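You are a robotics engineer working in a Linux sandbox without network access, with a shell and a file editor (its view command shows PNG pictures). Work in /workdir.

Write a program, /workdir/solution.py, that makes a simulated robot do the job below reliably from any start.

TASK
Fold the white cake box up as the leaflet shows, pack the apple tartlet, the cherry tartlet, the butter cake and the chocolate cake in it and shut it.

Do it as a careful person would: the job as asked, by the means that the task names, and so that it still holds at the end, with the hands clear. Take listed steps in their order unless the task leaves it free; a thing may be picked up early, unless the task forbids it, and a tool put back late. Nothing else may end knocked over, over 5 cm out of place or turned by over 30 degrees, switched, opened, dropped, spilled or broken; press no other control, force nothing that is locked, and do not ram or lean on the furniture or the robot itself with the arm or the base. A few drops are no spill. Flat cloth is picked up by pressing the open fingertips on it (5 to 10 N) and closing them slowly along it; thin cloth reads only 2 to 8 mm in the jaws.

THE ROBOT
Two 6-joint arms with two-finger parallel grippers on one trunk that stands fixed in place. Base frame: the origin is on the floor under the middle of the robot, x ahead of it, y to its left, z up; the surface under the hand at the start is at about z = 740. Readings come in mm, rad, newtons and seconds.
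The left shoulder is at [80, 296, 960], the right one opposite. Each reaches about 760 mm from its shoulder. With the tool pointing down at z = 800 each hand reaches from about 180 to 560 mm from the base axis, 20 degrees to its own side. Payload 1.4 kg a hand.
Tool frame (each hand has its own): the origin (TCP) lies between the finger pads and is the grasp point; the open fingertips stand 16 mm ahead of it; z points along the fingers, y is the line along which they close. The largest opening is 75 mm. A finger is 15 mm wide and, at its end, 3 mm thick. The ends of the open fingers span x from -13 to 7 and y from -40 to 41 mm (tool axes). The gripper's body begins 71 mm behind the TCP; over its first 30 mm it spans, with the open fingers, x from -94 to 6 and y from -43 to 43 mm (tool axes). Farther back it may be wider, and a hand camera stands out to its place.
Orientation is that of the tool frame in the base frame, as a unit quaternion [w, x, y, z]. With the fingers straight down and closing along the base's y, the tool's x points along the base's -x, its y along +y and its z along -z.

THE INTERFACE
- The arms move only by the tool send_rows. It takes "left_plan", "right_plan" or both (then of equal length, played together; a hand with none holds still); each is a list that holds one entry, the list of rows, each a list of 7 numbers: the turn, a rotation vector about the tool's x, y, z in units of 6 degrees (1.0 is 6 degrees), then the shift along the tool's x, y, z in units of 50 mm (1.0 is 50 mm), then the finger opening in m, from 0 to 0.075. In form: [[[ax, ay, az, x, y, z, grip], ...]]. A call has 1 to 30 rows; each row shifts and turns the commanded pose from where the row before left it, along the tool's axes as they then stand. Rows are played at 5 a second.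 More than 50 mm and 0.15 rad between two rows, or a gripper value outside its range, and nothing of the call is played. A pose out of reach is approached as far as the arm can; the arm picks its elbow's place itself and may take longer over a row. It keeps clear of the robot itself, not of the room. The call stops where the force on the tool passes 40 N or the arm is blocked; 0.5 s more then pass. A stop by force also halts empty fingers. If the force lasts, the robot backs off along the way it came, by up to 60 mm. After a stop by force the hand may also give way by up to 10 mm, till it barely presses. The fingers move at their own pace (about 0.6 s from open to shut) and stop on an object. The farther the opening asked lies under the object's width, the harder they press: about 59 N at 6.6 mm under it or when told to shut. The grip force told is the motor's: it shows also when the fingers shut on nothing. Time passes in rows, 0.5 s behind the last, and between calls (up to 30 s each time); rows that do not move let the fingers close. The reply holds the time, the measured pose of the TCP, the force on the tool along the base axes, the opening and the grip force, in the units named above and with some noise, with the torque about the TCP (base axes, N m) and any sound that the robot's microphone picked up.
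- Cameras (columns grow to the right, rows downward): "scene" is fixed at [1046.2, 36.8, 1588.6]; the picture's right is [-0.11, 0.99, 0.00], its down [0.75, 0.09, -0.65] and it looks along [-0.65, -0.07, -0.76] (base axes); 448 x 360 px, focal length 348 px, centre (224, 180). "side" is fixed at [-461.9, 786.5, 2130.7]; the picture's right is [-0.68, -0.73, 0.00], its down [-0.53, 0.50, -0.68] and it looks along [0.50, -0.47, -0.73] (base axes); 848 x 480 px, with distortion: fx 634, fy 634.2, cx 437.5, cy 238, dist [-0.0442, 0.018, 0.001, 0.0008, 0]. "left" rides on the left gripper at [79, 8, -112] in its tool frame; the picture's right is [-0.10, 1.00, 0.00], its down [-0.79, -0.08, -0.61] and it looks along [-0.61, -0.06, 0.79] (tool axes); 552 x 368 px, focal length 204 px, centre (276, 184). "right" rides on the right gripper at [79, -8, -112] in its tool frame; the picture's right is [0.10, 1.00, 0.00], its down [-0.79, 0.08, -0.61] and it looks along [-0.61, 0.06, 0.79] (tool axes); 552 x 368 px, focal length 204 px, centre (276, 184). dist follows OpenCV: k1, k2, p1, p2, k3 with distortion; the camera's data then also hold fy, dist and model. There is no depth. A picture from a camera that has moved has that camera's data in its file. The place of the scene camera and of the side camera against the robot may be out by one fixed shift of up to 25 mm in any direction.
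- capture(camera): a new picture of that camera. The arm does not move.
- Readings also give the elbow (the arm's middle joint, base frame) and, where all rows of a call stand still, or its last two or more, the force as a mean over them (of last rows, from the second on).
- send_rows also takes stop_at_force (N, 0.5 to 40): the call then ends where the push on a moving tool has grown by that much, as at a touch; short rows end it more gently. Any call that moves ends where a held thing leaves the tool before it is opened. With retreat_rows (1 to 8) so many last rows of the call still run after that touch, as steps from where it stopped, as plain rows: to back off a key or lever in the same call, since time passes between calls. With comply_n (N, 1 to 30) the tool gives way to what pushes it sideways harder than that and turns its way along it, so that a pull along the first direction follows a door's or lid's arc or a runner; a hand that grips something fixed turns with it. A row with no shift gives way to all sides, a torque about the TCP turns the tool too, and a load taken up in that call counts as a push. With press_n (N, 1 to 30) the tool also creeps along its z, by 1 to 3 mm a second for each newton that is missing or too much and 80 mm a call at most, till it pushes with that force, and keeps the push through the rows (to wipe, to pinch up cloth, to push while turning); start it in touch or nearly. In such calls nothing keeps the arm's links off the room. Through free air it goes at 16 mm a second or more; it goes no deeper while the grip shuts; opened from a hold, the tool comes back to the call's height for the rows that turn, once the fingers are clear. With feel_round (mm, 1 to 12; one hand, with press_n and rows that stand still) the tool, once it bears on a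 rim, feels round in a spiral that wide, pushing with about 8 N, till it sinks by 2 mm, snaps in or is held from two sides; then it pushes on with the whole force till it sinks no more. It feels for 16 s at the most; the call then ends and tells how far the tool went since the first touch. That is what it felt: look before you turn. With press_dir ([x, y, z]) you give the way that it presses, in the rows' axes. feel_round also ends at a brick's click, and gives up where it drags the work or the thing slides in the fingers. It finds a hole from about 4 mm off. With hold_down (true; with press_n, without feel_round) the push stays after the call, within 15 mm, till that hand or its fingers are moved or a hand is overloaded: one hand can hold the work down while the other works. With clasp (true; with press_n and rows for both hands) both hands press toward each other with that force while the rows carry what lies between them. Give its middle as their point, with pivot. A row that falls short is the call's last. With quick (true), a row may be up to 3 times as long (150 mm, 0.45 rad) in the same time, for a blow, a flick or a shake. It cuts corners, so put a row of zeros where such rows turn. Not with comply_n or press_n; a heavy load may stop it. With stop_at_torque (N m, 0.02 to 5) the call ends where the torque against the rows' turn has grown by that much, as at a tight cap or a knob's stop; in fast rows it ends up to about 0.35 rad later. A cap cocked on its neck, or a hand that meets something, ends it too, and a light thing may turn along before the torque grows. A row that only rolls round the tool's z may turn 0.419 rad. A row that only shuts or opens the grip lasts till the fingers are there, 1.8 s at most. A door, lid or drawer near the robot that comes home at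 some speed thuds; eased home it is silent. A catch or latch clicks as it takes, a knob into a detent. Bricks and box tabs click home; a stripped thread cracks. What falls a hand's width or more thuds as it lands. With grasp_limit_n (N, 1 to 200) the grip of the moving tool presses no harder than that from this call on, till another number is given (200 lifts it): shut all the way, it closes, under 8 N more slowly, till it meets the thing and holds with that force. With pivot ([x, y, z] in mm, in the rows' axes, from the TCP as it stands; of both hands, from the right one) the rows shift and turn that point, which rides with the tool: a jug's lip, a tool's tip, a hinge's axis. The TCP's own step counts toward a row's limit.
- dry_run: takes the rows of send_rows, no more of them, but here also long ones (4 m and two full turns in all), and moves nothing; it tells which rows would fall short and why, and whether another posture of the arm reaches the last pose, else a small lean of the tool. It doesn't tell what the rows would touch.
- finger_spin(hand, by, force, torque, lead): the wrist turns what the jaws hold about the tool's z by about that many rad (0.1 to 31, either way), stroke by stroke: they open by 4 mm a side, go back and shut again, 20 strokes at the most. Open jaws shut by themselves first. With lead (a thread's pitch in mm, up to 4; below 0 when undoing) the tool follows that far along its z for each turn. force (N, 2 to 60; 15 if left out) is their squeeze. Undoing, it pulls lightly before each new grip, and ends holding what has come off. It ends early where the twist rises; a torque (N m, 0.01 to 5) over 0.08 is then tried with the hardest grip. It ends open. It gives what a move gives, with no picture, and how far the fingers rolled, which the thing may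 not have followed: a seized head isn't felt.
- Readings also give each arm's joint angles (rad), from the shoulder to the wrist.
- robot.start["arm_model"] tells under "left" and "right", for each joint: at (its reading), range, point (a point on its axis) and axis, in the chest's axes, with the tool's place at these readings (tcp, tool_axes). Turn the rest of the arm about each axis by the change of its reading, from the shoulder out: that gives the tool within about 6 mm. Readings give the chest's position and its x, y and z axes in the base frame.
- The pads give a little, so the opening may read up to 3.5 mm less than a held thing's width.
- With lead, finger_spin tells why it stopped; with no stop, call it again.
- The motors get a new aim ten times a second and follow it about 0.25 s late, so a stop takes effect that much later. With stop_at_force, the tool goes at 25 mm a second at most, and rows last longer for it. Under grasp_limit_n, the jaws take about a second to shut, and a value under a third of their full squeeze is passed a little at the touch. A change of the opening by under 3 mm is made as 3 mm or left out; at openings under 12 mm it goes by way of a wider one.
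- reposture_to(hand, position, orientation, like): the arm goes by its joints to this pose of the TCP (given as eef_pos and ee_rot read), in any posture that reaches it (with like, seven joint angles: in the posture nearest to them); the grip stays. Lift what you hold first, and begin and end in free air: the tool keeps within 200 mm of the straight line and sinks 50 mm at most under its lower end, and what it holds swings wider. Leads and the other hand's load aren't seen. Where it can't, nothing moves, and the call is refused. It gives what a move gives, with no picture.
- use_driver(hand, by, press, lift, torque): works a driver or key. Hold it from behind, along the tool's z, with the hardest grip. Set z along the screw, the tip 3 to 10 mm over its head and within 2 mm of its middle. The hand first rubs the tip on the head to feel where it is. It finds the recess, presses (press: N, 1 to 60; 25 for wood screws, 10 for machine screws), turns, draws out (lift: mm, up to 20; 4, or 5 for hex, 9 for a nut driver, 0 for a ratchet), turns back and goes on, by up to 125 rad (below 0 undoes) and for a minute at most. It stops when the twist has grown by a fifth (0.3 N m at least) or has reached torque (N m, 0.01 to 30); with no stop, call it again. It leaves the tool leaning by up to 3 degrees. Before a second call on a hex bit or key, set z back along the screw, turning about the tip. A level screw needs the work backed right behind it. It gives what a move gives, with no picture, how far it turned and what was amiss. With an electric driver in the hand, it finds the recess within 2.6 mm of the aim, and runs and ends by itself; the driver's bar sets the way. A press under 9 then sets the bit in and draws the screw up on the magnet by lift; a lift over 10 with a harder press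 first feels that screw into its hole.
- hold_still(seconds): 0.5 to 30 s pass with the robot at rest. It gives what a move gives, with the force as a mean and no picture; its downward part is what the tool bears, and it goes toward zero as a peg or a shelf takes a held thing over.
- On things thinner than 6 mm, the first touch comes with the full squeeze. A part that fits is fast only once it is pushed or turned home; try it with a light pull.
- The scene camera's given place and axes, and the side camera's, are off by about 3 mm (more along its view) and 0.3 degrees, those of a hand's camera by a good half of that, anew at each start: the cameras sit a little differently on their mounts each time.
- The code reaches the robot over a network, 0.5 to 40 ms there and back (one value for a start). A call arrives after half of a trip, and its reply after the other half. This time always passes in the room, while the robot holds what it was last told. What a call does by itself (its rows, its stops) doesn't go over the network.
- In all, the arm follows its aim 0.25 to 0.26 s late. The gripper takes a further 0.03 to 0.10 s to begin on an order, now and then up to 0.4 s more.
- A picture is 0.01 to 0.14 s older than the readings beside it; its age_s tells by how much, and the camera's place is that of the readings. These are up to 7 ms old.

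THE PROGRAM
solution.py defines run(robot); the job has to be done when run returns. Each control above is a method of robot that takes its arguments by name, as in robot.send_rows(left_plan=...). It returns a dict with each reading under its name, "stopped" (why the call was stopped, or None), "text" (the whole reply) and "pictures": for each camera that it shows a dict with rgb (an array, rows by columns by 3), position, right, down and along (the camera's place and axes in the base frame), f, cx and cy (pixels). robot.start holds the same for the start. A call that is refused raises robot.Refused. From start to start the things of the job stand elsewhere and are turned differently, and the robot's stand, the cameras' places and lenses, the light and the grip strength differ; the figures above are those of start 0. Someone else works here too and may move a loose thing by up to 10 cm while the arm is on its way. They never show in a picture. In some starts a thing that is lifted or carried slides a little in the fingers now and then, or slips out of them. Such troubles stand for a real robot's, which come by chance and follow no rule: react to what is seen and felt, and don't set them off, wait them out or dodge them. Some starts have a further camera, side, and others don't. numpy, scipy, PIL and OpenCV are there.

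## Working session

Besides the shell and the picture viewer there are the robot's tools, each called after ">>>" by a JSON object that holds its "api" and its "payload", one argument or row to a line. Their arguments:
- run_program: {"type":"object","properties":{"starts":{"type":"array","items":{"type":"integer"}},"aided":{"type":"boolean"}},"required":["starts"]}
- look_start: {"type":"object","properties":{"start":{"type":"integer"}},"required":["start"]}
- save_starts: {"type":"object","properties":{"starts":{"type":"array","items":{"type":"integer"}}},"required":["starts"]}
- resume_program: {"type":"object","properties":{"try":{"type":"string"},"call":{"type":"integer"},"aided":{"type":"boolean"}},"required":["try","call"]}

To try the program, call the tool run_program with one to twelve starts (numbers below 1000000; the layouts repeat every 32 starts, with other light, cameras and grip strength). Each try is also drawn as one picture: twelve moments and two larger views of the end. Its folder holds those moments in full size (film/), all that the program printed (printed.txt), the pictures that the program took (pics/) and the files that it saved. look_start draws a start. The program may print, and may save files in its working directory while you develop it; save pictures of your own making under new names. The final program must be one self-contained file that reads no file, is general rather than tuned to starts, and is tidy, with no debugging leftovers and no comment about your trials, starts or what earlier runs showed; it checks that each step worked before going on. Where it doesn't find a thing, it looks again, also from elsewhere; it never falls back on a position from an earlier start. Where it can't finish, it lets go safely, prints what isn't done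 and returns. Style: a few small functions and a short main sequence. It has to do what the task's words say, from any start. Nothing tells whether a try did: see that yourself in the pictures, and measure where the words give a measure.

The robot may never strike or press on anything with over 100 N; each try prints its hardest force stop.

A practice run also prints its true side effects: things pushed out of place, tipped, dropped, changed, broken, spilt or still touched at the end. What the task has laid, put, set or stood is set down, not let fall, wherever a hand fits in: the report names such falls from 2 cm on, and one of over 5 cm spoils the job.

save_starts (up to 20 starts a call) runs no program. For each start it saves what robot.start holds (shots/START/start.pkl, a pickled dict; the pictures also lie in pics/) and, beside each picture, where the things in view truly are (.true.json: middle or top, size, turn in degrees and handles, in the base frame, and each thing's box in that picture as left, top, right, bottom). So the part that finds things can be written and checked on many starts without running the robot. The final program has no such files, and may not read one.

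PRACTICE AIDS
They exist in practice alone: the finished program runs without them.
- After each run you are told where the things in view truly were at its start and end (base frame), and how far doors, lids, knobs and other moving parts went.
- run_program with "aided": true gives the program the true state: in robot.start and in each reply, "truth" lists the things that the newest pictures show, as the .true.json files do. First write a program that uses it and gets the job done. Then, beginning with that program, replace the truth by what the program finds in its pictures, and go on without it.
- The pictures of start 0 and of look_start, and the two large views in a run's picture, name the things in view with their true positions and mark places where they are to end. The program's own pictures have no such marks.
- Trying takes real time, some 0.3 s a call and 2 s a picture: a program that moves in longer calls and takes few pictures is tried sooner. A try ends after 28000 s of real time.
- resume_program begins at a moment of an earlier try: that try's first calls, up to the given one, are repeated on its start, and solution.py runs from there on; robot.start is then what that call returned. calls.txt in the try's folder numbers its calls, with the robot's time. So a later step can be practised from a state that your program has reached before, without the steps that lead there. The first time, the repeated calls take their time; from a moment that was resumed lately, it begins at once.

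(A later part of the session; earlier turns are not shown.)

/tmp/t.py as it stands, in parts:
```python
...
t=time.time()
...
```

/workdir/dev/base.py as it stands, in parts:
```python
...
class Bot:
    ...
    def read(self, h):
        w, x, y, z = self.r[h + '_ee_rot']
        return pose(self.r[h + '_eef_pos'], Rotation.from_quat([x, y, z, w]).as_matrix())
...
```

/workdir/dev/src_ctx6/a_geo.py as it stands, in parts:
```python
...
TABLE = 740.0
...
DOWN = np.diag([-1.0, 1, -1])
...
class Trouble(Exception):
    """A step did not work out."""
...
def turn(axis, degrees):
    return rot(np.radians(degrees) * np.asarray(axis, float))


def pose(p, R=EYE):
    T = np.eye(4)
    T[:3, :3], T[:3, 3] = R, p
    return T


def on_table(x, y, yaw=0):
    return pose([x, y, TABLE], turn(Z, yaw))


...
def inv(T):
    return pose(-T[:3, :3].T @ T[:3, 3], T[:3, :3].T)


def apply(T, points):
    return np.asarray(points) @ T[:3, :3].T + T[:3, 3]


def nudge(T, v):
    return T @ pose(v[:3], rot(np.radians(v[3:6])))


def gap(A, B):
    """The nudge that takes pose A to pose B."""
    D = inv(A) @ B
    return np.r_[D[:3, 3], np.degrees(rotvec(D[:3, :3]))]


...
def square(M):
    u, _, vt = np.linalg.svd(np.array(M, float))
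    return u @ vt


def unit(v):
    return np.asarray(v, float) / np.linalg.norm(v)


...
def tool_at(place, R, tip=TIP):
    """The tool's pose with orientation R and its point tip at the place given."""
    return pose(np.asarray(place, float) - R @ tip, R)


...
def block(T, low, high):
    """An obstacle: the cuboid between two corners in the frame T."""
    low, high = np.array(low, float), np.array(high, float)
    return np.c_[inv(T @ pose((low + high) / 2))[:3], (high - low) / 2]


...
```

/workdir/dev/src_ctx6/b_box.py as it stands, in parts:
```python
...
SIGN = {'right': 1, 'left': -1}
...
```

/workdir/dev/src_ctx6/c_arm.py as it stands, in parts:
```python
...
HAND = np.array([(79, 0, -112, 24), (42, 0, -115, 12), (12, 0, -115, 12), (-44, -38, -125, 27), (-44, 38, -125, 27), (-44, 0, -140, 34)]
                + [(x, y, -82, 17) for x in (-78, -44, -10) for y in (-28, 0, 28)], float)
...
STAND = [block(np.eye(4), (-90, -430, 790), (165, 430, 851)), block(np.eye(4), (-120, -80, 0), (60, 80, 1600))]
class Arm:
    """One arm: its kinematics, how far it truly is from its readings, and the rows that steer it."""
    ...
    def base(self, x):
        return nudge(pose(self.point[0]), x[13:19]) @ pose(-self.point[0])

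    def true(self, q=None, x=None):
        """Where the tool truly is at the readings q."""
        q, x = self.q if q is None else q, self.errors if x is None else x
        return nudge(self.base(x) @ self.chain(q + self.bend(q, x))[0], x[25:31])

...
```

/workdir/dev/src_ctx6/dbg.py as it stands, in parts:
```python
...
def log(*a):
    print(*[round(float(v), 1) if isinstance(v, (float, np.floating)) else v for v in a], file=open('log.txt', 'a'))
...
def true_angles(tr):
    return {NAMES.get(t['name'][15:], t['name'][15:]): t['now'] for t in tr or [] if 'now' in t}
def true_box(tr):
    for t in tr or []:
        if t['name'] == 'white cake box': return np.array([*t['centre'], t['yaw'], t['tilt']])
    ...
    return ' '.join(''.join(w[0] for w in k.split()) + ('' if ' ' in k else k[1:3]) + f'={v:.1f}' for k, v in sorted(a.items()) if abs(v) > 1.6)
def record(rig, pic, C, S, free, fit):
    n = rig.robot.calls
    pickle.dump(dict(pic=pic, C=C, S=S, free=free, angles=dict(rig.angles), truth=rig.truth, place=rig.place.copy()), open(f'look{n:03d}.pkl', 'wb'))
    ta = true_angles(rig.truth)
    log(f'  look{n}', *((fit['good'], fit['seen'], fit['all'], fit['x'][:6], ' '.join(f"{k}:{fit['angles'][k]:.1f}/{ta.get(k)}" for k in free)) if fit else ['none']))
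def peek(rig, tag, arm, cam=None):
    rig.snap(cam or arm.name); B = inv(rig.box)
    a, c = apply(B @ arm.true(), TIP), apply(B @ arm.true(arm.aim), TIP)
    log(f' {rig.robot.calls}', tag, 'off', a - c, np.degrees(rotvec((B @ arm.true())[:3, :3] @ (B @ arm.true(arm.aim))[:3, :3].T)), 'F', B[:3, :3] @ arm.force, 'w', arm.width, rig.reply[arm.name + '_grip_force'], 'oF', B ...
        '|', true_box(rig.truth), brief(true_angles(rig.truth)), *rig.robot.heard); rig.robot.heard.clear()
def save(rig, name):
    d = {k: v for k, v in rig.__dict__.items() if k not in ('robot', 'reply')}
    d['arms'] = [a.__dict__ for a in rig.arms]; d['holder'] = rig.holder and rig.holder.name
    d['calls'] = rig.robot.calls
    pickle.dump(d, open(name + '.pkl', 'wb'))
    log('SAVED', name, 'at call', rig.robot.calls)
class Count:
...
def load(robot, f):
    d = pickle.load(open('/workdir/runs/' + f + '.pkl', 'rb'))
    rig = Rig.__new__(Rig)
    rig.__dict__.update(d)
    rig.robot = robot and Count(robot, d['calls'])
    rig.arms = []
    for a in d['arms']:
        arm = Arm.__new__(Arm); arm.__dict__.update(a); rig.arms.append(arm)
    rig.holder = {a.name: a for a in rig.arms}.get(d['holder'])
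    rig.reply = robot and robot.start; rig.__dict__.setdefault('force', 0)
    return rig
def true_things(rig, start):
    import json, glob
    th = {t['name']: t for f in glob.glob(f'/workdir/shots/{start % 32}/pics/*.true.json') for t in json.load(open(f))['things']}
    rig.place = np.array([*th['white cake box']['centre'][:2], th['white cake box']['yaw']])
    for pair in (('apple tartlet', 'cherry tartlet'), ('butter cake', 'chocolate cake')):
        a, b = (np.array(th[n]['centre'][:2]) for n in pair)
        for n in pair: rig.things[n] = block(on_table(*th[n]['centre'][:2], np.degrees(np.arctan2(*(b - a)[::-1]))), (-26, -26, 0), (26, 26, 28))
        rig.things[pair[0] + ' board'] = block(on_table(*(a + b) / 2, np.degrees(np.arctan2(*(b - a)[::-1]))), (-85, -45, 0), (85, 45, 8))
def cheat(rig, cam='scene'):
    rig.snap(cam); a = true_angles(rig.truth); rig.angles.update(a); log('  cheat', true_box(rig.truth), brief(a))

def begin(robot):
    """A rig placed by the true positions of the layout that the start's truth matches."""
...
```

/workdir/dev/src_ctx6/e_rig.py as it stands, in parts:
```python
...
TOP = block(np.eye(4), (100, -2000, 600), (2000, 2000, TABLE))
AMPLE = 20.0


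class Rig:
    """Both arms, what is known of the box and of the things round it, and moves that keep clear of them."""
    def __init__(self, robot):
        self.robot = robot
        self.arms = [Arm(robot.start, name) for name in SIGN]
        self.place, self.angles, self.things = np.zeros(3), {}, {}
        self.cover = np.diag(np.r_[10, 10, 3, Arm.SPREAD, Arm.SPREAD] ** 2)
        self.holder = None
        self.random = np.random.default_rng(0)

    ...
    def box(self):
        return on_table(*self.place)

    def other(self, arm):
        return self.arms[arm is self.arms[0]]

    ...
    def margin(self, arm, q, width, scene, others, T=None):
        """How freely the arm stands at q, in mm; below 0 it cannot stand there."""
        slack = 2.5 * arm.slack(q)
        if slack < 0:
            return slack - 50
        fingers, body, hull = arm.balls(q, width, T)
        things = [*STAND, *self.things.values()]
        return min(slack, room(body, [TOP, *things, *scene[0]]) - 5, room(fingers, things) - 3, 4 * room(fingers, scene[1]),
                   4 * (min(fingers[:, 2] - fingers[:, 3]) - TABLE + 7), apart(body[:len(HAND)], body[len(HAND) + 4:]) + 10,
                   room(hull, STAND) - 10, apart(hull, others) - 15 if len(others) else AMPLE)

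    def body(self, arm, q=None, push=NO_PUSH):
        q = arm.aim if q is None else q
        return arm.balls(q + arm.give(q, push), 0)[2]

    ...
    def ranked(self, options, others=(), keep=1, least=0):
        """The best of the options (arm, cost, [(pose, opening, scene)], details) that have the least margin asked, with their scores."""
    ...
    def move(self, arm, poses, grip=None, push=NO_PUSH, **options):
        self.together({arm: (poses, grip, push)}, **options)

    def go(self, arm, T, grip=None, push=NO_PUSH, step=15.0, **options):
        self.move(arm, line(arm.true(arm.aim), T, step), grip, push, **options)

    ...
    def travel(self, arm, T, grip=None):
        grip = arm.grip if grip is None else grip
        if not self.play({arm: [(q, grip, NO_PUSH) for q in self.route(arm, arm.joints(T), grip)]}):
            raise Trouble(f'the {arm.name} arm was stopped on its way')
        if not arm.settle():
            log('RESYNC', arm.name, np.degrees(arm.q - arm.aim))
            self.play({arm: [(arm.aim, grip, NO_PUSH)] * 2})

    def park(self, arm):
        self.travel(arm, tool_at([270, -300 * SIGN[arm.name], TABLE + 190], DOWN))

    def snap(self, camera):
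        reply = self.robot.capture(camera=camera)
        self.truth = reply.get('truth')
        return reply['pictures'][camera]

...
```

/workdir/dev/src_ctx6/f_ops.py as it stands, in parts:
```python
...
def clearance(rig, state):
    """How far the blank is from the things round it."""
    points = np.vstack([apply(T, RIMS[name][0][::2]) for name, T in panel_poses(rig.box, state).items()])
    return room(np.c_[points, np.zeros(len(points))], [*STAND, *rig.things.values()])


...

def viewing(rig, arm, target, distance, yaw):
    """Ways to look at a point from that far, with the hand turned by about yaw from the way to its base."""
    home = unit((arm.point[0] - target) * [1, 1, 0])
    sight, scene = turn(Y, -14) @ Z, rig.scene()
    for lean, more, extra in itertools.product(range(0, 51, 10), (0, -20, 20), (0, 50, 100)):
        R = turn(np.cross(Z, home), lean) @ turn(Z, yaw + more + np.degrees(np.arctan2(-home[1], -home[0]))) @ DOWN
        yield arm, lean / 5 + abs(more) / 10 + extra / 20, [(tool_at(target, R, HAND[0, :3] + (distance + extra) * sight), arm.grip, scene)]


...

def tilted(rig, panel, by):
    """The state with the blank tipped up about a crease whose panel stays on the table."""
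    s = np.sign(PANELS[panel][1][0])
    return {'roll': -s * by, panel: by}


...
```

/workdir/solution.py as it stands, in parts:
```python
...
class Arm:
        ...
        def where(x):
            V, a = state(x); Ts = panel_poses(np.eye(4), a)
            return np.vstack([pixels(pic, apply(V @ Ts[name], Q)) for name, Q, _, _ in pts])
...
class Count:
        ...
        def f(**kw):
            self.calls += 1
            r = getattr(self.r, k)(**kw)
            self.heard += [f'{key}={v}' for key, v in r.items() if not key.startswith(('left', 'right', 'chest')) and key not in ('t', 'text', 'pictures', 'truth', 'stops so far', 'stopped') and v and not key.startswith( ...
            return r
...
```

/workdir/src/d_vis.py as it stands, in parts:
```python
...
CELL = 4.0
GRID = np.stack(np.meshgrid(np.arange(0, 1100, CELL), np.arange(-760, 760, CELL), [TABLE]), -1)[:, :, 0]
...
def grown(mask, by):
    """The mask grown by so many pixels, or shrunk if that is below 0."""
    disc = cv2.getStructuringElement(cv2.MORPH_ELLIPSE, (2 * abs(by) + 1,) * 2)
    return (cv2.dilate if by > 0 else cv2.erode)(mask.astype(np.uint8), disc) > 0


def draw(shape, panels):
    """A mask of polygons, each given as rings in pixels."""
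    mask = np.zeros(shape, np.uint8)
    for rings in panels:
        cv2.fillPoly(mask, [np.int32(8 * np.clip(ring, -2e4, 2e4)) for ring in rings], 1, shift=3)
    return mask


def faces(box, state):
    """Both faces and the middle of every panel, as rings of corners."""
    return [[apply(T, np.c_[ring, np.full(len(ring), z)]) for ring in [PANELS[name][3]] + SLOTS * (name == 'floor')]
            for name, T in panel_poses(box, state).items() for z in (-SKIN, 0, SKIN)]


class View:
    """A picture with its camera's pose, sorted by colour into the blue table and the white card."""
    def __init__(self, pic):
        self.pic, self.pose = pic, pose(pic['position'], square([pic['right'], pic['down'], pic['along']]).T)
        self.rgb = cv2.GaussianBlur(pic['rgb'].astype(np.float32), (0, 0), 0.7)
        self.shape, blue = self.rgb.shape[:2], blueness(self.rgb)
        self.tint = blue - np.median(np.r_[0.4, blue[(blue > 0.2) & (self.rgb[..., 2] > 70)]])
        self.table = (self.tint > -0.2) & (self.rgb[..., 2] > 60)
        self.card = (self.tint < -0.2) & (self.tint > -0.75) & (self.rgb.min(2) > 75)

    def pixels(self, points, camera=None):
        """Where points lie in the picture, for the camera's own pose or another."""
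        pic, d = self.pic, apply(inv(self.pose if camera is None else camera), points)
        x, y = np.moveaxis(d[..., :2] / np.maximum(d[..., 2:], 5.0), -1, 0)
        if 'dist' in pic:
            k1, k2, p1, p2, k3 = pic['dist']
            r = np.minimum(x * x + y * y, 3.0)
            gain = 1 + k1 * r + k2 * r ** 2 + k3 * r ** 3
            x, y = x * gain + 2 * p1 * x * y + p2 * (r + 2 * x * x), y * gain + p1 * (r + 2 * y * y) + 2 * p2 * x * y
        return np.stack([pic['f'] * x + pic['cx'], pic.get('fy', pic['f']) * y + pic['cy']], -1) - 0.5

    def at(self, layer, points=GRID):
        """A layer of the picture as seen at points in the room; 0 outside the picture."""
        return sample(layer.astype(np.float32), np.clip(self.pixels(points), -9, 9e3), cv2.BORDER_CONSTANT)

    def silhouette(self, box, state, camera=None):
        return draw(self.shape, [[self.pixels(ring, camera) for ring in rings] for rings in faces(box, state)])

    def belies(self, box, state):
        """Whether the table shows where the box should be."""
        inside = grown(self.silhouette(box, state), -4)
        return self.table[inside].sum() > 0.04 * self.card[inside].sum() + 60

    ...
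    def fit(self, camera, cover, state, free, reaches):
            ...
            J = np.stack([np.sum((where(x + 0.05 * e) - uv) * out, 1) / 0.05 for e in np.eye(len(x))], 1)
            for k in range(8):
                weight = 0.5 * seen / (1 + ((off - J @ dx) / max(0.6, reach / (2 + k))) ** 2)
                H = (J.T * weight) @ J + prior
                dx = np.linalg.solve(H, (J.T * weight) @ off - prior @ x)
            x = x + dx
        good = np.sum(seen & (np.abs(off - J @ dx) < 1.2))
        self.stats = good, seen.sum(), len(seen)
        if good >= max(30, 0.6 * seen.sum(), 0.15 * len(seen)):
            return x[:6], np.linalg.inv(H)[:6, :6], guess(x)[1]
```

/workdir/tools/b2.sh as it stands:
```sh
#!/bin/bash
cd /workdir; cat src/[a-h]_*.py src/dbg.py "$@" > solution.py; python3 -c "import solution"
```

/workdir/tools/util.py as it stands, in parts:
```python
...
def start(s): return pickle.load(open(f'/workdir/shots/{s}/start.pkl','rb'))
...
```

```bash
cd /workdir && python3 - <<'EOF'
s=open('src/d_vis.py').read()
a=s.index("        pic, d = self.pic, apply("); b=s.index("    def at(self")
s=s[:a]+'''        d = apply(inv(self.pose if camera is None else camera), points)
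        return self.focus * d[..., :2] / np.maximum(d[..., 2:], 5.0) + self.centre

'''+s[b:]
s=s.replace('''        self.pic, self.pose = pic, pose(pic['position'], square([pic['right'], pic['down'], pic['along']]).T)
''','''        self.pose = pose(pic['position'], square([pic['right'], pic['down'], pic['along']]).T)
        self.focus, self.centre = pic['f'], np.array([pic['cx'], pic['cy']]) - 0.5
''')
s=s.replace("good >= max(30, 0.6 * seen.sum(), 0.15 * len(seen))","good >= max(30, 0.7 * seen.sum(), 0.15 * len(seen))")
open('src/d_vis.py','w').write(s)

s=open('src/e_rig.py').read()
s=s.replace("self.place, self.angles, self.things = np.zeros(3), {}, {}","self.place, self.angles = np.array([420.0, 0, 0]), {}\n        self.table, self.tall, self.low = None, [], []")
s=s.replace("things = [*STAND, *self.things.values()]","things = [*STAND, *self.tall, *self.low]")
a=s.index("    def snap(self, camera):")
s=s[:a]+'''    def snap(self, arm):
        """A view from a hand's camera, placed where that truly is."""
        reply = self.robot.capture(camera=arm.name)
        self.truth = reply.get('truth')
        view = View(reply['pictures'][arm.name])
        view.arm, view.mount, view.pic = arm, inv(arm.read) @ view.pose, reply['pictures'][arm.name]
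        arm.errors[25:] = 0
        view.pose = nudge(arm.true() @ view.mount, arm.errors[19:25])
        return view

    def match(self, view, place, moved, free, reaches):
        """Fit the box to a view, and learn from that where the box, its free panels and the arm are. Tells whether it fitted."""
        arm, n, cover = view.arm, len(Arm.SPREAD), self.cover.copy()
        own = np.arange(n) + 3 + n * self.arms.index(arm)
        cover[own[25:]] = cover[:, own[25:]] = 0
        cover[own[25:], own[25:]] = Arm.SPREAD[25:] ** 2
        cover[:3, :3] += np.diag(np.square([moved[0], moved[0], moved[1]]))
        camera = lambda x: inv(on_table(*x[:3])) @ nudge(arm.true(x=x[own]) @ view.mount, x[own[19:25]])
        x = np.r_[place, self.arms[0].errors, self.arms[1].errors]
        C, J = camera(x), np.zeros((6, len(x)))
        for i in (0, 1, 2, *own):
            J[:, i] = gap(C, camera(x + 0.01 * (np.arange(len(x)) == i))) / 0.01
        S = J @ cover @ J.T
        fit = view.fit(C, S, self.angles, free, reaches)
        record(self, view, C, S, free, fit)
        if not fit or view.belies(inv(nudge(C, fit[0])), fit[2], np.eye(4)):
            return False
        shift, spread, self.angles = fit
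        K = cover @ J.T @ np.linalg.inv(S)
        x += K @ shift
        x += K @ gap(camera(x), nudge(C, shift))
        self.cover = cover - K @ (S - spread) @ K.T
        self.place, self.arms[0].errors, self.arms[1].errors = x[:3], x[3:3 + n], x[3 + n:]
        view.pose = self.box @ camera(x)
        return True

    def look(self, arm, moved=(0.5, 0.2), free={}):
        """Check the box from where the hand is. It may have moved by about so many mm and degrees."""
        view = self.snap(arm)
        view.fitted = self.match(view, self.place, moved, free, NEAR)
        if not view.fitted and view.belies(self.box, self.angles):
            raise Trouble('the box is not as expected')
        return view

    def search(self, arm, free={}):
        """Find the box wherever it is in the hand's picture."""
        view = self.snap(arm)
        view.fitted = (self.table is not None and self.match(view, self.place, (5, 2), free, FAR)
                       or any(self.match(view, place, (60, 15), free, FAR) for place in view.search(self.place, self.angles)))
        return view


'''
s=s.replace("AMPLE = 20.0\n","AMPLE = 20.0\nNEAR, FAR = (12, 8, 5, 3, 3), (24, 16, 10, 6, 4, 3)\n")
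s=s.replace("np.r_[10, 10, 3, Arm.SPREAD","np.r_[99, 99, 30, Arm.SPREAD")
open('src/e_rig.py','w').write(s)

s=open('src/d_vis.py').read()
s=s.replace('''    def belies(self, box, state):
        """Whether the table shows where the box should be."""
        inside = grown(self.silhouette(box, state), -4)''','''    def belies(self, box, state, camera=None):
        """Whether the table shows where the box should be."""
        inside = grown(self.silhouette(box, state, camera), -4)''')
open('src/d_vis.py','w').write(s)

s=open('src/f_ops.py').read()
a=s.index("def viewing("); b=s.index("def tilted(")
s=s[:a]+s[b:]
s=s.replace("[*STAND, *rig.things.values()]","[*STAND, *rig.tall, *rig.low]")
open('src/g_ops.py','w').write(s)
import os; os.remove('src/f_ops.py')

s=open('src/dbg.py').read()
a=s.index("def record("); b=s.index("def peek(")
s=s[:a]+'''def record(rig, view, C, S, free, fit):
    n = rig.robot.calls
    pickle.dump(dict(pic=view.pic, C=C, S=S, free=free, angles=dict(rig.angles), truth=rig.truth, place=rig.place.copy(), pose=view.pose), open(f'look{n:03d}.pkl', 'wb'))
    ta = true_angles(rig.truth)
    log(f'  look{n}', *getattr(view, 'stats', ()), *((fit[0], ' '.join(f"{k}:{fit[2][k]:.1f}/{ta.get(k)}" for k in free), 'BELIED' * int(view.belies(inv(nudge(C, fit[0])), fit[2], np.eye(4)))) if fit else ['none']))
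def truth_now(rig, cam):
    rig.truth = rig.robot.capture(camera=cam).get('truth')
'''+s[b:]
s=s.replace("rig.snap(cam or arm.name)","truth_now(rig, cam or arm.name)").replace("rig.snap(cam);","truth_now(rig, cam);").replace("[*STAND, *rig.things.values()]","[*STAND, *rig.tall, *rig.low]")
s=s.replace("rig.reply = robot and robot.start;","rig.__dict__.setdefault('tall', []); rig.__dict__.setdefault('low', list(d.get('things', {}).values())); rig.__dict__.setdefault('table', None)\n    rig.reply = robot and robot.start;")
s=s.replace("for n in pair: rig.things[n] = block(on_table(*th[n]['centre'][:2], np.degrees(np.arctan2(*(b - a)[::-1]))), (-26, -26, 0), (26, 26, 28))\n        rig.things[pair[0] + ' board'] = block(on_table(*(a + b) / 2, np.degrees(np.arctan2(*(b - a)[::-1]))), (-85, -45, 0), (85, 45, 8))",
 "rig.low.append(block(on_table(*(a + b) / 2, np.degrees(np.arctan2(*(b - a)[::-1]))), (-88, -48, 0), (88, 48, 28)))")
open('src/dbg.py','w').write(s)
EOF
cat > src/f_find.py <<'EOF'
def viewing(rig, arm, target, distance, yaw):
    """Ways to look at a point from that far, with the hand turned by about yaw from the way to its base."""
    home = unit((arm.point[0] - target) * [1, 1, 0])
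    sight, scene = turn(Y, -14) @ Z, rig.scene()
    for lean, more, extra in itertools.product(range(0, 51, 10), (0, -20, 20), (0, 50, 100)):
        R = turn(np.cross(Z, home), lean) @ turn(Z, yaw + more + np.degrees(np.arctan2(-home[1], -home[0]))) @ DOWN
        yield arm, lean / 5 + abs(more) / 10 + extra / 20, [(tool_at(target, R, HAND[0, :3] + (distance + extra) * sight), 75, scene)]


def face(rig, arm, target, distance, yaw=0):
    """Turn a hand's camera on a point of the table, if there is a way."""
    best = rig.ranked(viewing(rig, arm, np.r_[target[:2], TABLE], distance, yaw), rig.body(rig.other(arm)))
    if best:
        rig.travel(arm, best[0][1][2][0][0], 75)
    return bool(best)


def sight(rig, arm, free):
    """A view of the whole box. If the box is not found, the hand looks from other places."""
    rig.park(rig.other(arm))
    for shift, yaw in (((0, 0), 0), ((0, 0), 40), ((0, 160), -20), ((0, -160), 20), ((120, 0), -40)):
        if face(rig, arm, rig.place[:2] + shift, 320, yaw):
            view = rig.search(arm, free)
            if view.fitted:
                return view
    raise Trouble('the box is not to be seen')


def chart(rig, views):
    """Map the table and what stands on it: that is wherever no view shows the table or the box."""
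    free = sum(view.at(grown(grown(view.table, -1), 1) | grown(view.silhouette(rig.box, rig.angles), 3)) for view in views) > 0.5
    outlines = lambda mask: [4 * ring[:, 0] + np.float32(GRID[0, 0, :2]) for ring in cv2.findContours(np.uint8(mask), cv2.RETR_EXTERNAL, cv2.CHAIN_APPROX_SIMPLE)[0]]
    first = rig.table is None
    if first:
        rig.table = cv2.convexHull(max(outlines(grown(free, -4)), key=cv2.contourArea))[:, 0]
    taken = draw(free.shape, [[(rig.table - GRID[0, 0, :2]) / CELL]]) & ~free
    warm = sum(view.at((view.tint < -0.95) & (view.rgb[..., 0] > 70)) for view in views) > 0.5
    rig.low = []
    for ring in outlines(grown(grown(taken, -4), 4)):
        centre, size, yaw = cv2.minAreaRect(ring)
        if np.prod(size) < 5e4 and warm[draw(free.shape, [[(ring - GRID[0, 0, :2]) / CELL]]) > 0].mean() > 0.2:
            rig.low.append(block(on_table(*centre, yaw), np.r_[size, 0] / -2 - (3, 3, 0), np.r_[size, 56] / 2 + (3, 3, 0)))
        elif first and np.prod(size) > 2e4:
            corners = cv2.approxPolyDP(ring, 12, True)[:, 0]
            for a, b in zip(corners, np.roll(corners, -1, 0)):
                rig.tall.append(block(on_table(*a, np.degrees(np.arctan2(*(b - a)[::-1]))), (0, -5, 0), (np.linalg.norm(b - a), 5, 300)))


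def survey(rig, free={}):
    """Find the box and chart its surroundings. The first time, more views also teach how the arms differ from their readings."""
    views = []
    for arm in rig.arms:
        views.append(sight(rig, arm, free))
        beside = (430, -300 * SIGN[arm.name])
        for target, distance, yaw in [(rig.place, 220, 55), (rig.place, 220, -55)] * (rig.table is None) + [(beside, 340, 0)]:
            if face(rig, arm, target, distance, yaw):
                views.append(rig.snap(arm))
                rig.match(views[-1], rig.place, (0.5, 0.2), {}, FAR)
    chart(rig, views)
    note_views(rig, views)


EOF
cat >> src/dbg.py <<'EOF'
def note_views(rig, views):
    pickle.dump(dict(views=[(v.pic, v.pose) for v in views], place=rig.place, angles=rig.angles), open(f'views{rig.robot.calls:03d}.pkl', 'wb'))
    log('survey', rig.place, true_box(rig.truth), 'low', len(rig.low), 'tall', len(rig.tall))
EOF
cat > dev/h1.py <<'EOF'
def run(robot):
    rig = Rig(Count(robot))
    survey(rig); save(rig, 'cal')
    import json, glob
    tr = begin(robot); th = {t['name']: t for f in glob.glob(f'/workdir/shots/{tr.layout}/pics/*.true.json') for t in json.load(open(f))['things']}
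    for arm, names in zip(rig.arms, (('butter cake', 'chocolate cake'), ('apple tartlet', 'cherry tartlet'))):
        rig.park(rig.other(arm))
        for n in names:
            if face(rig, arm, np.array(th[n]['centre']), 200):
                v = rig.snap(arm); pickle.dump(dict(pic=v.pic, pose=v.pose, truth=rig.truth), open(f'cake{rig.robot.calls:03d}.pkl', 'wb'))
    arm = rig.arms[int(rig.place[1] > 0)]
    rig.park(rig.other(arm))
    home = unit((arm.point[0] - rig.box[:3, 3]) * [1, 1, 0])
    R = turn(Z, np.degrees(np.arctan2(-home[1], -home[0]))) @ DOWN
    T = tool_at(rig.box[:3, 3] + 3 * Z, R)
    rig.travel(arm, pose(45 * Z) @ T, 70); rig.look(arm)
    rig.move(arm, [pose(u * Z) @ T for u in (35, 25, 16, 9, 4, 1, 0, 0, 0, 0)], push=np.outer([0] * 6 + [3, 6, 10, 14], -Z)); peek(rig, 'on', arm)
    T2 = pose(home * 50) @ T
    rig.go(arm, T2, push=-14 * Z + 4 * home, step=5); peek(rig, 'dragged', arm)
    rig.go(arm, T2 @ pose([0, 0, 0], turn(Z, 15)), push=-14 * Z); peek(rig, 'turned', arm)
    rig.go(arm, pose(45 * Z) @ T2)
EOF
tools/b2.sh dev/h1.py
```

```text
(no output)
```

>>> {"api": "run_program", "payload": {
  "starts": [2,7,21,26],
  "aided": true
}}

```text
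start 2: the program crashed; ended at 46 s after 21 calls; force stops 0; side effects: none; picture: runs/043_start2/film.png
truly, at the start (base frame, mm): white cake box middle [473.0, 197.0, 741.0], turned -70.0 degrees; apple tartlet middle [453.0, 519.0, 757.0], turned -161.0 degrees; white cake box inside top [474.0, 198.0, 743.0], turned -70.0 degrees; cherry tartlet middle [481.0, 438.0, 757.0], turned -121.0 degrees; butter cake middle [591.0, -238.0, 757.0], turned 120.0 degrees; chocolate cake middle [536.0, -172.0, 757.0], turned 160.0 degrees; tartlet board middle [467.0, 478.0, 744.0], turned -161.0 degrees; white cake box left front ear middle [341.0, 266.0, 741.0], turned to -0.0 degrees (shut 90.0, open 0.0); cake board middle [563.0, -205.0, 744.0], turned 40.0 degrees; white cake box left side middle [434.0, 301.0, 741.0], turned to 0.0 degrees (shut 90.0, open 0.0); white cake box left back ear middle [526.0, 334.0, 741.0], turned to 0.0 degrees (shut 90.0, open 0.0)
truly, at the end (base frame, mm): white cake box middle [473.0, 197.0, 741.0], turned -70.0 degrees; apple tartlet middle [453.0, 519.0, 757.0], turned -161.0 degrees; white cake box inside top [474.0, 198.0, 743.0], turned -70.0 degrees; cherry tartlet middle [481.0, 438.0, 757.0], turned -121.0 degrees; butter cake middle [591.0, -238.0, 757.0], turned 120.0 degrees; chocolate cake middle [536.0, -172.0, 757.0], turned 160.0 degrees; white cake box left side middle [434.0, 301.0, 741.0], turned to 0.0 degrees (shut 90.0, open 0.0); white cake box left front ear middle [341.0, 266.0, 741.0], turned to -0.0 degrees (shut 90.0, open 0.0); white cake box left back ear middle [526.0, 334.0, 741.0], turned to 0.0 degrees (shut 90.0, open 0.0); white cake box front wall middle [381.0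, 163.0, 741.0], turned to -0.0 degrees (shut 90.0, open 0.0); white cake box back wall middle [564.0, 231.0, 741.0], turned to -0.0 degrees (shut 90.0, open 0.0); white cake box wall top middle [356.0, 154.0, 741.0], turned to -0.0 degrees (shut 90.0, open 0.0); tartlet board middle [467.0, 478.0, 744.0], turned -161.0 degrees; white cake box inner wall middle [331.0, 145.0, 741.0], turned to 0.0 degrees (shut 90.0, open 0.0); white cake box left lid wing middle [619.0, 358.0, 741.0], turned to 0.0 degrees (shut 90.0, open 0.0); white cake box right side middle [511.0, 94.0, 741.0], turned to 0.0 degrees (shut 90.0, open 0.0)
truly, parts that move: white cake box left front ear turns from 90 (shut) to 0 (open) degrees: -0 at the start, -0 to -0 on the way, -0 at the end; white cake box left side turns from 90 (shut) to 0 (open) degrees: 0 at the start, 0 to 0 on the way, 0 at the end; white cake box left back ear turns from 90 (shut) to 0 (open) degrees: 0 at the start, 0 to 0 on the way, 0 at the end; white cake box inner wall turns from 90 (shut) to 0 (open) degrees: 0 at the start, 0 to 0 on the way, 0 at the end; white cake box wall top turns from 90 (shut) to 0 (open) degrees: -0 at the start, -0 to -0 on the way, -0 at the end; white cake box front wall turns from 90 (shut) to 0 (open) degrees: -0 at the start, -0 to -0 on the way, -0 at the end; white cake box right front ear turns from 90 (shut) to 0 (open) degrees: -0 at the start, -0 to -0 on the way, -0 at the end; white cake box back wall turns from 90 (shut) to 0 (open) degrees: -0 at the start, -0 to -0 on the way, -0 at the end
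Traceback (most recent call last):
  File "solution.py", line 1353, in run
    survey(rig); save(rig, 'cal')
    ~~~~~~^^^^^
  File "solution.py", line 738, in survey
    chart(rig, views)
    ~~~~~^^^^^^^^^^^^
  File "solution.py", line 714, in chart
    rig.table = cv2.convexHull(max(outlines(grown(free, -4)), key=cv2.contourArea))[:, 0]
                               ~~~^^^^^^^^^^^^^^^^^^^^^^^^^^^^^^^^^^^^^^^^^^^^^^^^
cv2.error: OpenCV(4.12.0) /io/opencv/modules/imgproc/src/shapedescr.cpp:315: error: (-215:Assertion failed) npoints >= 0 && (depth == CV_32F || depth == CV_32S) in function 'contourArea'

start 7: the program crashed; ended at 47 s after 19 calls; force stops 0; side effects: none; picture: runs/043_start7/film.png
truly, at the start (base frame, mm): white cake box middle [457.0, -94.0, 741.0], turned -99.0 degrees; apple tartlet middle [342.0, 184.0, 757.0], turned -53.0 degrees; white cake box inside top [458.0, -94.0, 743.0], turned -99.0 degrees; cherry tartlet middle [410.0, 236.0, 757.0], turned -13.0 degrees; butter cake middle [451.0, -289.0, 757.0], turned -174.0 degrees; chocolate cake middle [368.0, -312.0, 757.0], turned -134.0 degrees; white cake box left front ear middle [376.0, 31.0, 741.0], turned to -0.0 degrees (shut 90.0, open 0.0); white cake box inner wall middle [307.0, -69.0, 741.0], turned to 0.0 degrees (shut 90.0, open 0.0); white cake box wall top middle [334.0, -73.0, 741.0], turned to -0.0 degrees (shut 90.0, open 0.0); white cake box front wall middle [360.0, -78.0, 741.0], turned to -0.0 degrees (shut 90.0, open 0.0); white cake box right front ear middle [340.0, -186.0, 741.0], turned to -0.0 degrees (shut 90.0, open 0.0); tartlet board middle [376.0, 210.0, 744.0], turned -53.0 degrees; white cake box left side middle [475.0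, 15.0, 741.0], turned to 0.0 degrees (shut 90.0, open 0.0); white cake box right side middle [439.0, -202.0, 741.0], turned to 0.0 degrees (shut 90.0, open 0.0); cake board middle [410.0, -300.0, 744.0], turned 106.0 degrees; white cake box right back ear middle [534.0, -218.0, 741.0], turned to 0.0 degrees (shut 90.0, open 0.0)
truly, at the end (base frame, mm): white cake box middle [457.0, -94.0, 741.0], turned -99.0 degrees; apple tartlet middle [342.0, 184.0, 757.0], turned -53.0 degrees; white cake box inside top [458.0, -94.0, 743.0], turned -99.0 degrees; cherry tartlet middle [410.0, 236.0, 757.0], turned -13.0 degrees; butter cake middle [451.0, -289.0, 757.0], turned -174.0 degrees; chocolate cake middle [368.0, -312.0, 757.0], turned -134.0 degrees; tartlet board middle [376.0, 210.0, 744.0], turned -53.0 degrees; white cake box right front ear middle [340.0, -186.0, 741.0], turned to -0.0 degrees (shut 90.0, open 0.0); cake board middle [410.0, -300.0, 744.0], turned 106.0 degrees; white cake box right side middle [439.0, -202.0, 741.0], turned to 0.0 degrees (shut 90.0, open 0.0); white cake box inner wall middle [307.0, -69.0, 741.0], turned to 0.0 degrees (shut 90.0, open 0.0); white cake box wall top middle [334.0, -73.0, 741.0], turned to -0.0 degrees (shut 90.0, open 0.0); white cake box front wall middle [360.0, -78.0, 741.0], turned to -0.0 degrees (shut 90.0, open 0.0); white cake box right back ear middle [534.0, -218.0, 741.0], turned to 0.0 degrees (shut 90.0, open 0.0); white cake box left front ear middle [376.0, 31.0, 741.0], turned to -0.0 degrees (shut 90.0, open 0.0); white cake box left side middle [475.0, 15.0, 741.0], turned to 0.0 degrees (shut 90.0, open 0.0)
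truly, parts that move: white cake box left front ear turns from 90 (shut) to 0 (open) degrees: -0 at the start, -0 to -0 on the way, -0 at the end; white cake box inner wall turns from 90 (shut) to 0 (open) degrees: 0 at the start, 0 to 0 on the way, 0 at the end; white cake box wall top turns from 90 (shut) to 0 (open) degrees: -0 at the start, -0 to -0 on the way, -0 at the end; white cake box front wall turns from 90 (shut) to 0 (open) degrees: -0 at the start, -0 to -0 on the way, -0 at the end; white cake box right front ear turns from 90 (shut) to 0 (open) degrees: -0 at the start, -0 to -0 on the way, -0 at the end; white cake box left side turns from 90 (shut) to 0 (open) degrees: 0 at the start, 0 to 0 on the way, 0 at the end; white cake box right side turns from 90 (shut) to 0 (open) degrees: 0 at the start, 0 to 0 on the way, 0 at the end; white cake box right back ear turns from 90 (shut) to 0 (open) degrees: 0 at the start, 0 to 0 on the way, 0 at the end
Traceback (most recent call last):
  File "solution.py", line 1353, in run
    survey(rig); save(rig, 'cal')
    ~~~~~~^^^^^
  File "solution.py", line 738, in survey
    chart(rig, views)
    ~~~~~^^^^^^^^^^^^
  File "solution.py", line 714, in chart
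    rig.table = cv2.convexHull(max(outlines(grown(free, -4)), key=cv2.contourArea))[:, 0]
                               ~~~^^^^^^^^^^^^^^^^^^^^^^^^^^^^^^^^^^^^^^^^^^^^^^^^
cv2.error: OpenCV(4.12.0) /io/opencv/modules/imgproc/src/shapedescr.cpp:315: error: (-215:Assertion failed) npoints >= 0 && (depth == CV_32F || depth == CV_32S) in function 'contourArea'

start 21: the program crashed; ended at 55 s after 23 calls; force stops 0; side effects: none; picture: runs/043_start21/film.png
truly, at the start (base frame, mm): white cake box middle [520.0, 147.0, 741.0], turned 79.0 degrees; apple tartlet middle [630.0, 418.0, 757.0], turned 76.0 degrees; white cake box inside top [518.0, 147.0, 743.0], turned 79.0 degrees; cherry tartlet middle [547.0, 439.0, 757.0], turned 116.0 degrees; butter cake middle [438.0, -338.0, 757.0], turned 60.0 degrees; chocolate cake middle [468.0, -258.0, 757.0], turned 100.0 degrees; cake board middle [453.0, -298.0, 744.0], turned -20.0 degrees; white cake box right lid wing middle [350.0, 282.0, 741.0], turned to 0.0 degrees (shut 90.0, open 0.0); white cake box lid flap middle [247.0, 201.0, 741.0], turned to -0.0 degrees (shut 90.0, open 0.0); white cake box right back ear middle [446.0, 274.0, 741.0], turned to 0.0 degrees (shut 90.0, open 0.0); white cake box lid middle [333.0, 184.0, 741.0], turned to 0.0 degrees (shut 90.0, open 0.0)
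truly, at the end (base frame, mm): white cake box middle [520.0, 147.0, 741.0], turned 79.0 degrees; apple tartlet middle [630.0, 418.0, 757.0], turned 76.0 degrees; white cake box inside top [518.0, 147.0, 743.0], turned 79.0 degrees; cherry tartlet middle [547.0, 439.0, 757.0], turned 116.0 degrees; butter cake middle [438.0, -338.0, 757.0], turned 60.0 degrees; chocolate cake middle [468.0, -258.0, 757.0], turned 100.0 degrees; white cake box right back ear middle [446.0, 274.0, 741.0], turned to 0.0 degrees (shut 90.0, open 0.0); white cake box right lid wing middle [350.0, 282.0, 741.0], turned to 0.0 degrees (shut 90.0, open 0.0); white cake box right side middle [541.0, 255.0, 741.0], turned to 0.0 degrees (shut 90.0, open 0.0); white cake box back wall middle [424.0, 166.0, 741.0], turned to -0.0 degrees (shut 90.0, open 0.0); white cake box lid middle [333.0, 184.0, 741.0], turned to 0.0 degrees (shut 90.0, open 0.0); cake board middle [453.0, -298.0, 744.0], turned -20.0 degrees; white cake box lid flap middle [247.0, 201.0, 741.0], turned to -0.0 degrees (shut 90.0, open 0.0); tartlet board middle [588.0, 429.0, 744.0], turned 76.0 degrees; white cake box right front ear middle [639.0, 235.0, 741.0], turned to -0.0 degrees (shut 90.0, open 0.0); white cake box left lid wing middle [311.0, 87.0, 741.0], turned to 0.0 degrees (shut 90.0, open 0.0)
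truly, parts that move: white cake box right lid wing turns from 90 (shut) to 0 (open) degrees: 0 at the start, 0 to 0 on the way, 0 at the end; white cake box lid flap turns from 90 (shut) to 0 (open) degrees: -0 at the start, -0 to -0 on the way, -0 at the end; white cake box right back ear turns from 90 (shut) to 0 (open) degrees: 0 at the start, 0 to 0 on the way, 0 at the end; white cake box lid turns from 90 (shut) to 0 (open) degrees: 0 at the start, 0 to 0 on the way, 0 at the end; white cake box back wall turns from 90 (shut) to 0 (open) degrees: -0 at the start, -0 to -0 on the way, -0 at the end; white cake box left lid wing turns from 90 (shut) to 0 (open) degrees: 0 at the start, 0 to 0 on the way, 0 at the end; white cake box left back ear turns from 90 (shut) to 0 (open) degrees: 0 at the start, 0 to 0 on the way, 0 at the end; white cake box right side turns from 90 (shut) to 0 (open) degrees: 0 at the start, 0 to 0 on the way, 0 at the end
Traceback (most recent call last):
  File "solution.py", line 1353, in run
    survey(rig); save(rig, 'cal')
    ~~~~~~^^^^^
  File "solution.py", line 738, in survey
    chart(rig, views)
    ~~~~~^^^^^^^^^^^^
  File "solution.py", line 714, in chart
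    rig.table = cv2.convexHull(max(outlines(grown(free, -4)), key=cv2.contourArea))[:, 0]
                               ~~~^^^^^^^^^^^^^^^^^^^^^^^^^^^^^^^^^^^^^^^^^^^^^^^^
cv2.error: OpenCV(4.12.0) /io/opencv/modules/imgproc/src/shapedescr.cpp:315: error: (-215:Assertion failed) npoints >= 0 && (depth == CV_32F || depth == CV_32S) in function 'contourArea'

start 26: the program crashed; ended at 47 s after 22 calls; force stops 0; side effects: none; picture: runs/043_start26/film.png
truly, at the start (base frame, mm): white cake box middle [358.0, 48.0, 741.0], turned 161.0 degrees; apple tartlet middle [350.0, 440.0, 757.0], turned -156.0 degrees; white cake box inside top [358.0, 47.0, 743.0], turned 161.0 degrees; cherry tartlet middle [386.0, 361.0, 757.0], turned -116.0 degrees; butter cake middle [530.0, -313.0, 757.0], turned -178.0 degrees; chocolate cake middle [446.0, -332.0, 757.0], turned -138.0 degrees; white cake box inner wall middle [407.0, 192.0, 741.0], turned to 0.0 degrees (shut 90.0, open 0.0); white cake box wall top middle [398.0, 167.0, 741.0], turned to -0.0 degrees (shut 90.0, open 0.0); white cake box front wall middle [390.0, 141.0, 741.0], turned to -0.0 degrees (shut 90.0, open 0.0); white cake box right front ear middle [286.0, 178.0, 741.0], turned to -0.0 degrees (shut 90.0, open 0.0); white cake box left front ear middle [494.0, 108.0, 741.0], turned to -0.0 degrees (shut 90.0, open 0.0); white cake box right lid wing middle [202.0, -103.0, 741.0], turned to 0.0 degrees (shut 90.0, open 0.0); white cake box lid middle [297.0, -132.0, 741.0], turned to 0.0 degrees (shut 90.0, open 0.0); white cake box back wall middle [327.0, -44.0, 741.0], turned to -0.0 degrees (shut 90.0, open 0.0); white cake box right back ear middle [223.0, -8.0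, 741.0], turned to 0.0 degrees (shut 90.0, open 0.0); tartlet board middle [368.0, 401.0, 744.0], turned -156.0 degrees
truly, at the end (base frame, mm): white cake box middle [358.0, 48.0, 741.0], turned 161.0 degrees; apple tartlet middle [350.0, 440.0, 757.0], turned -156.0 degrees; white cake box inside top [358.0, 47.0, 743.0], turned 161.0 degrees; cherry tartlet middle [386.0, 361.0, 757.0], turned -116.0 degrees; butter cake middle [530.0, -313.0, 757.0], turned -178.0 degrees; chocolate cake middle [446.0, -332.0, 757.0], turned -138.0 degrees; white cake box lid flap middle [269.0, -215.0, 741.0], turned to 0.0 degrees (shut 90.0, open 0.0); tartlet board middle [368.0, 401.0, 744.0], turned -156.0 degrees; white cake box inner wall middle [407.0, 192.0, 741.0], turned to 0.0 degrees (shut 90.0, open 0.0); white cake box wall top middle [398.0, 167.0, 741.0], turned to -0.0 degrees (shut 90.0, open 0.0); white cake box lid middle [297.0, -132.0, 741.0], turned to 0.0 degrees (shut 90.0, open 0.0); white cake box right front ear middle [286.0, 178.0, 741.0], turned to -0.0 degrees (shut 90.0, open 0.0); white cake box front wall middle [390.0, 141.0, 741.0], turned to -0.0 degrees (shut 90.0, open 0.0); white cake box left lid wing middle [391.0, -167.0, 741.0], turned to 0.0 degrees (shut 90.0, open 0.0); white cake box right lid wing middle [202.0, -103.0, 741.0], turned to 0.0 degrees (shut 90.0, open 0.0); cake board middle [488.0, -323.0, 744.0], turned 102.0 degrees
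truly, parts that move: white cake box inner wall turns from 90 (shut) to 0 (open) degrees: 0 at the start, 0 to 0 on the way, 0 at the end; white cake box wall top turns from 90 (shut) to 0 (open) degrees: -0 at the start, -0 to -0 on the way, -0 at the end; white cake box front wall turns from 90 (shut) to 0 (open) degrees: -0 at the start, -0 to -0 on the way, -0 at the end; white cake box right front ear turns from 90 (shut) to 0 (open) degrees: -0 at the start, -0 to -0 on the way, -0 at the end; white cake box left front ear turns from 90 (shut) to 0 (open) degrees: -0 at the start, -0 to -0 on the way, -0 at the end; white cake box right lid wing turns from 90 (shut) to 0 (open) degrees: 0 at the start, 0 to 0 on the way, 0 at the end; white cake box lid turns from 90 (shut) to 0 (open) degrees: 0 at the start, 0 to 0 on the way, 0 at the end; white cake box back wall turns from 90 (shut) to 0 (open) degrees: -0 at the start, -0 to -0 on the way, -0 at the end
Traceback (most recent call last):
  File "solution.py", line 1353, in run
    survey(rig); save(rig, 'cal')
    ~~~~~~^^^^^
  File "solution.py", line 738, in survey
    chart(rig, views)
    ~~~~~^^^^^^^^^^^^
  File "solution.py", line 714, in chart
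    rig.table = cv2.convexHull(max(outlines(grown(free, -4)), key=cv2.contourArea))[:, 0]
                               ~~~^^^^^^^^^^^^^^^^^^^^^^^^^^^^^^^^^^^^^^^^^^^^^^^^
cv2.error: OpenCV(4.12.0) /io/opencv/modules/imgproc/src/shapedescr.cpp:315: error: (-215:Assertion failed) npoints >= 0 && (depth == CV_32F || depth == CV_32S) in function 'contourArea'
```

```bash
cd /workdir && sed -i 's/outlines = lambda mask: \[4 \* ring\[:, 0\] + np.float32(GRID\[0, 0, :2\]) for ring/outlines = lambda mask: [np.float32(CELL * ring[:, 0] + GRID[0, 0, :2]) for ring/' src/f_find.py && tools/b2.sh dev/h1.py && cat > tools/chartall.py <<'EOF'
"""obstacles of each layout from its start pictures -> shots/charts.pkl, view/out.png"""
import sys,pickle,json,glob; sys.path.insert(0,'/workdir')
from solution import *
def truth(n):
    return {t['name']: t for f in glob.glob(f'/workdir/shots/{n}/pics/*.true.json') for t in json.load(open(f))['things']}
def picture(rig, views):
    im=np.median([np.dstack([np.where(v.at(np.ones(v.shape))>.5,v.at(v.rgb[...,c]),0) for c in range(3)]) for v in views[:1]],0).astype(np.uint8).copy()
    px=lambda P: np.int32((np.array(P)[:,:2]-GRID[0,0,:2])/CELL)
    cv2.polylines(im,[px(rig.table)],True,(0,255,0))
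    for bs,c in ((rig.low,(255,255,0)),(rig.tall,(255,0,0))):
        for b in bs:
            T=inv(np.r_[b[:,:4],[[0,0,0,1]]]); cv2.polylines(im,[px(apply(T,b[:,4]*[[1,1,0],[1,-1,0],[-1,-1,0],[-1,1,0]]))],True,c)
    cv2.polylines(im,[px(f[0]) for f in faces(rig.box,rig.angles)[1::3]],True,(255,0,255))
    return np.rot90(im[::-1],1)[:,::1]
if __name__=='__main__':
  out={}; ims=[]
  for n in range(32):
    st=pickle.load(open(f'/workdir/shots/{n}/start.pkl','rb')); b=truth(n)['white cake box']
    class R: start=st
    rig=Rig(R); rig.place=np.array([*b['centre'][:2],b['yaw']]); views=[]
    for cam in ('left','right','scene'):
        v=View(st['pictures'][cam])
        for p in v.search(rig.place,{})[:1]:
            C=inv(on_table(*p))@v.pose; f=v.fit(C,np.diag(np.square([25,25,15,4,4,4.])),{}, {}, FAR)
            if f: v.pose=rig.box@nudge(C,f[0]); views.append(v)
    chart(rig,views); out[n]=(rig.table,rig.tall,rig.low); ims.append(picture(rig,views[::-1])); print(n,len(rig.low),len(rig.tall),end=' | ')
  pickle.dump(out,open('/workdir/shots/charts.pkl','wb'))
  from PIL import Image
  Image.fromarray(np.vstack([np.hstack(ims[i:i+4]) for i in range(0,16,4)])).save('/workdir/view/out.png')
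EOF
python3 tools/chartall.py
```

```text
0 2 13 | 1 2 7 | 2 2 9 | 3 2 14 | 4 2 12 | 5 2 9 | 6 2 12 | 7 2 5 | 8 2 12 | 9 2 22 | 10 2 10 | 11 2 12 | 12 3 12 | 13 2 4 | 14 2 7 | 15 2 10 | 16 2 9 | 17 2 11 | 18 2 9 | 19 2 8 | 20 2 24 | 21 2 11 | 22 2 21 | 23 2 11 | 24 2 9 | 25 2 7 | 26 2 7 | 27 2 9 | 28 2 20 | 29 2 19 | 30 2 23 | 31 2 16 | 
```

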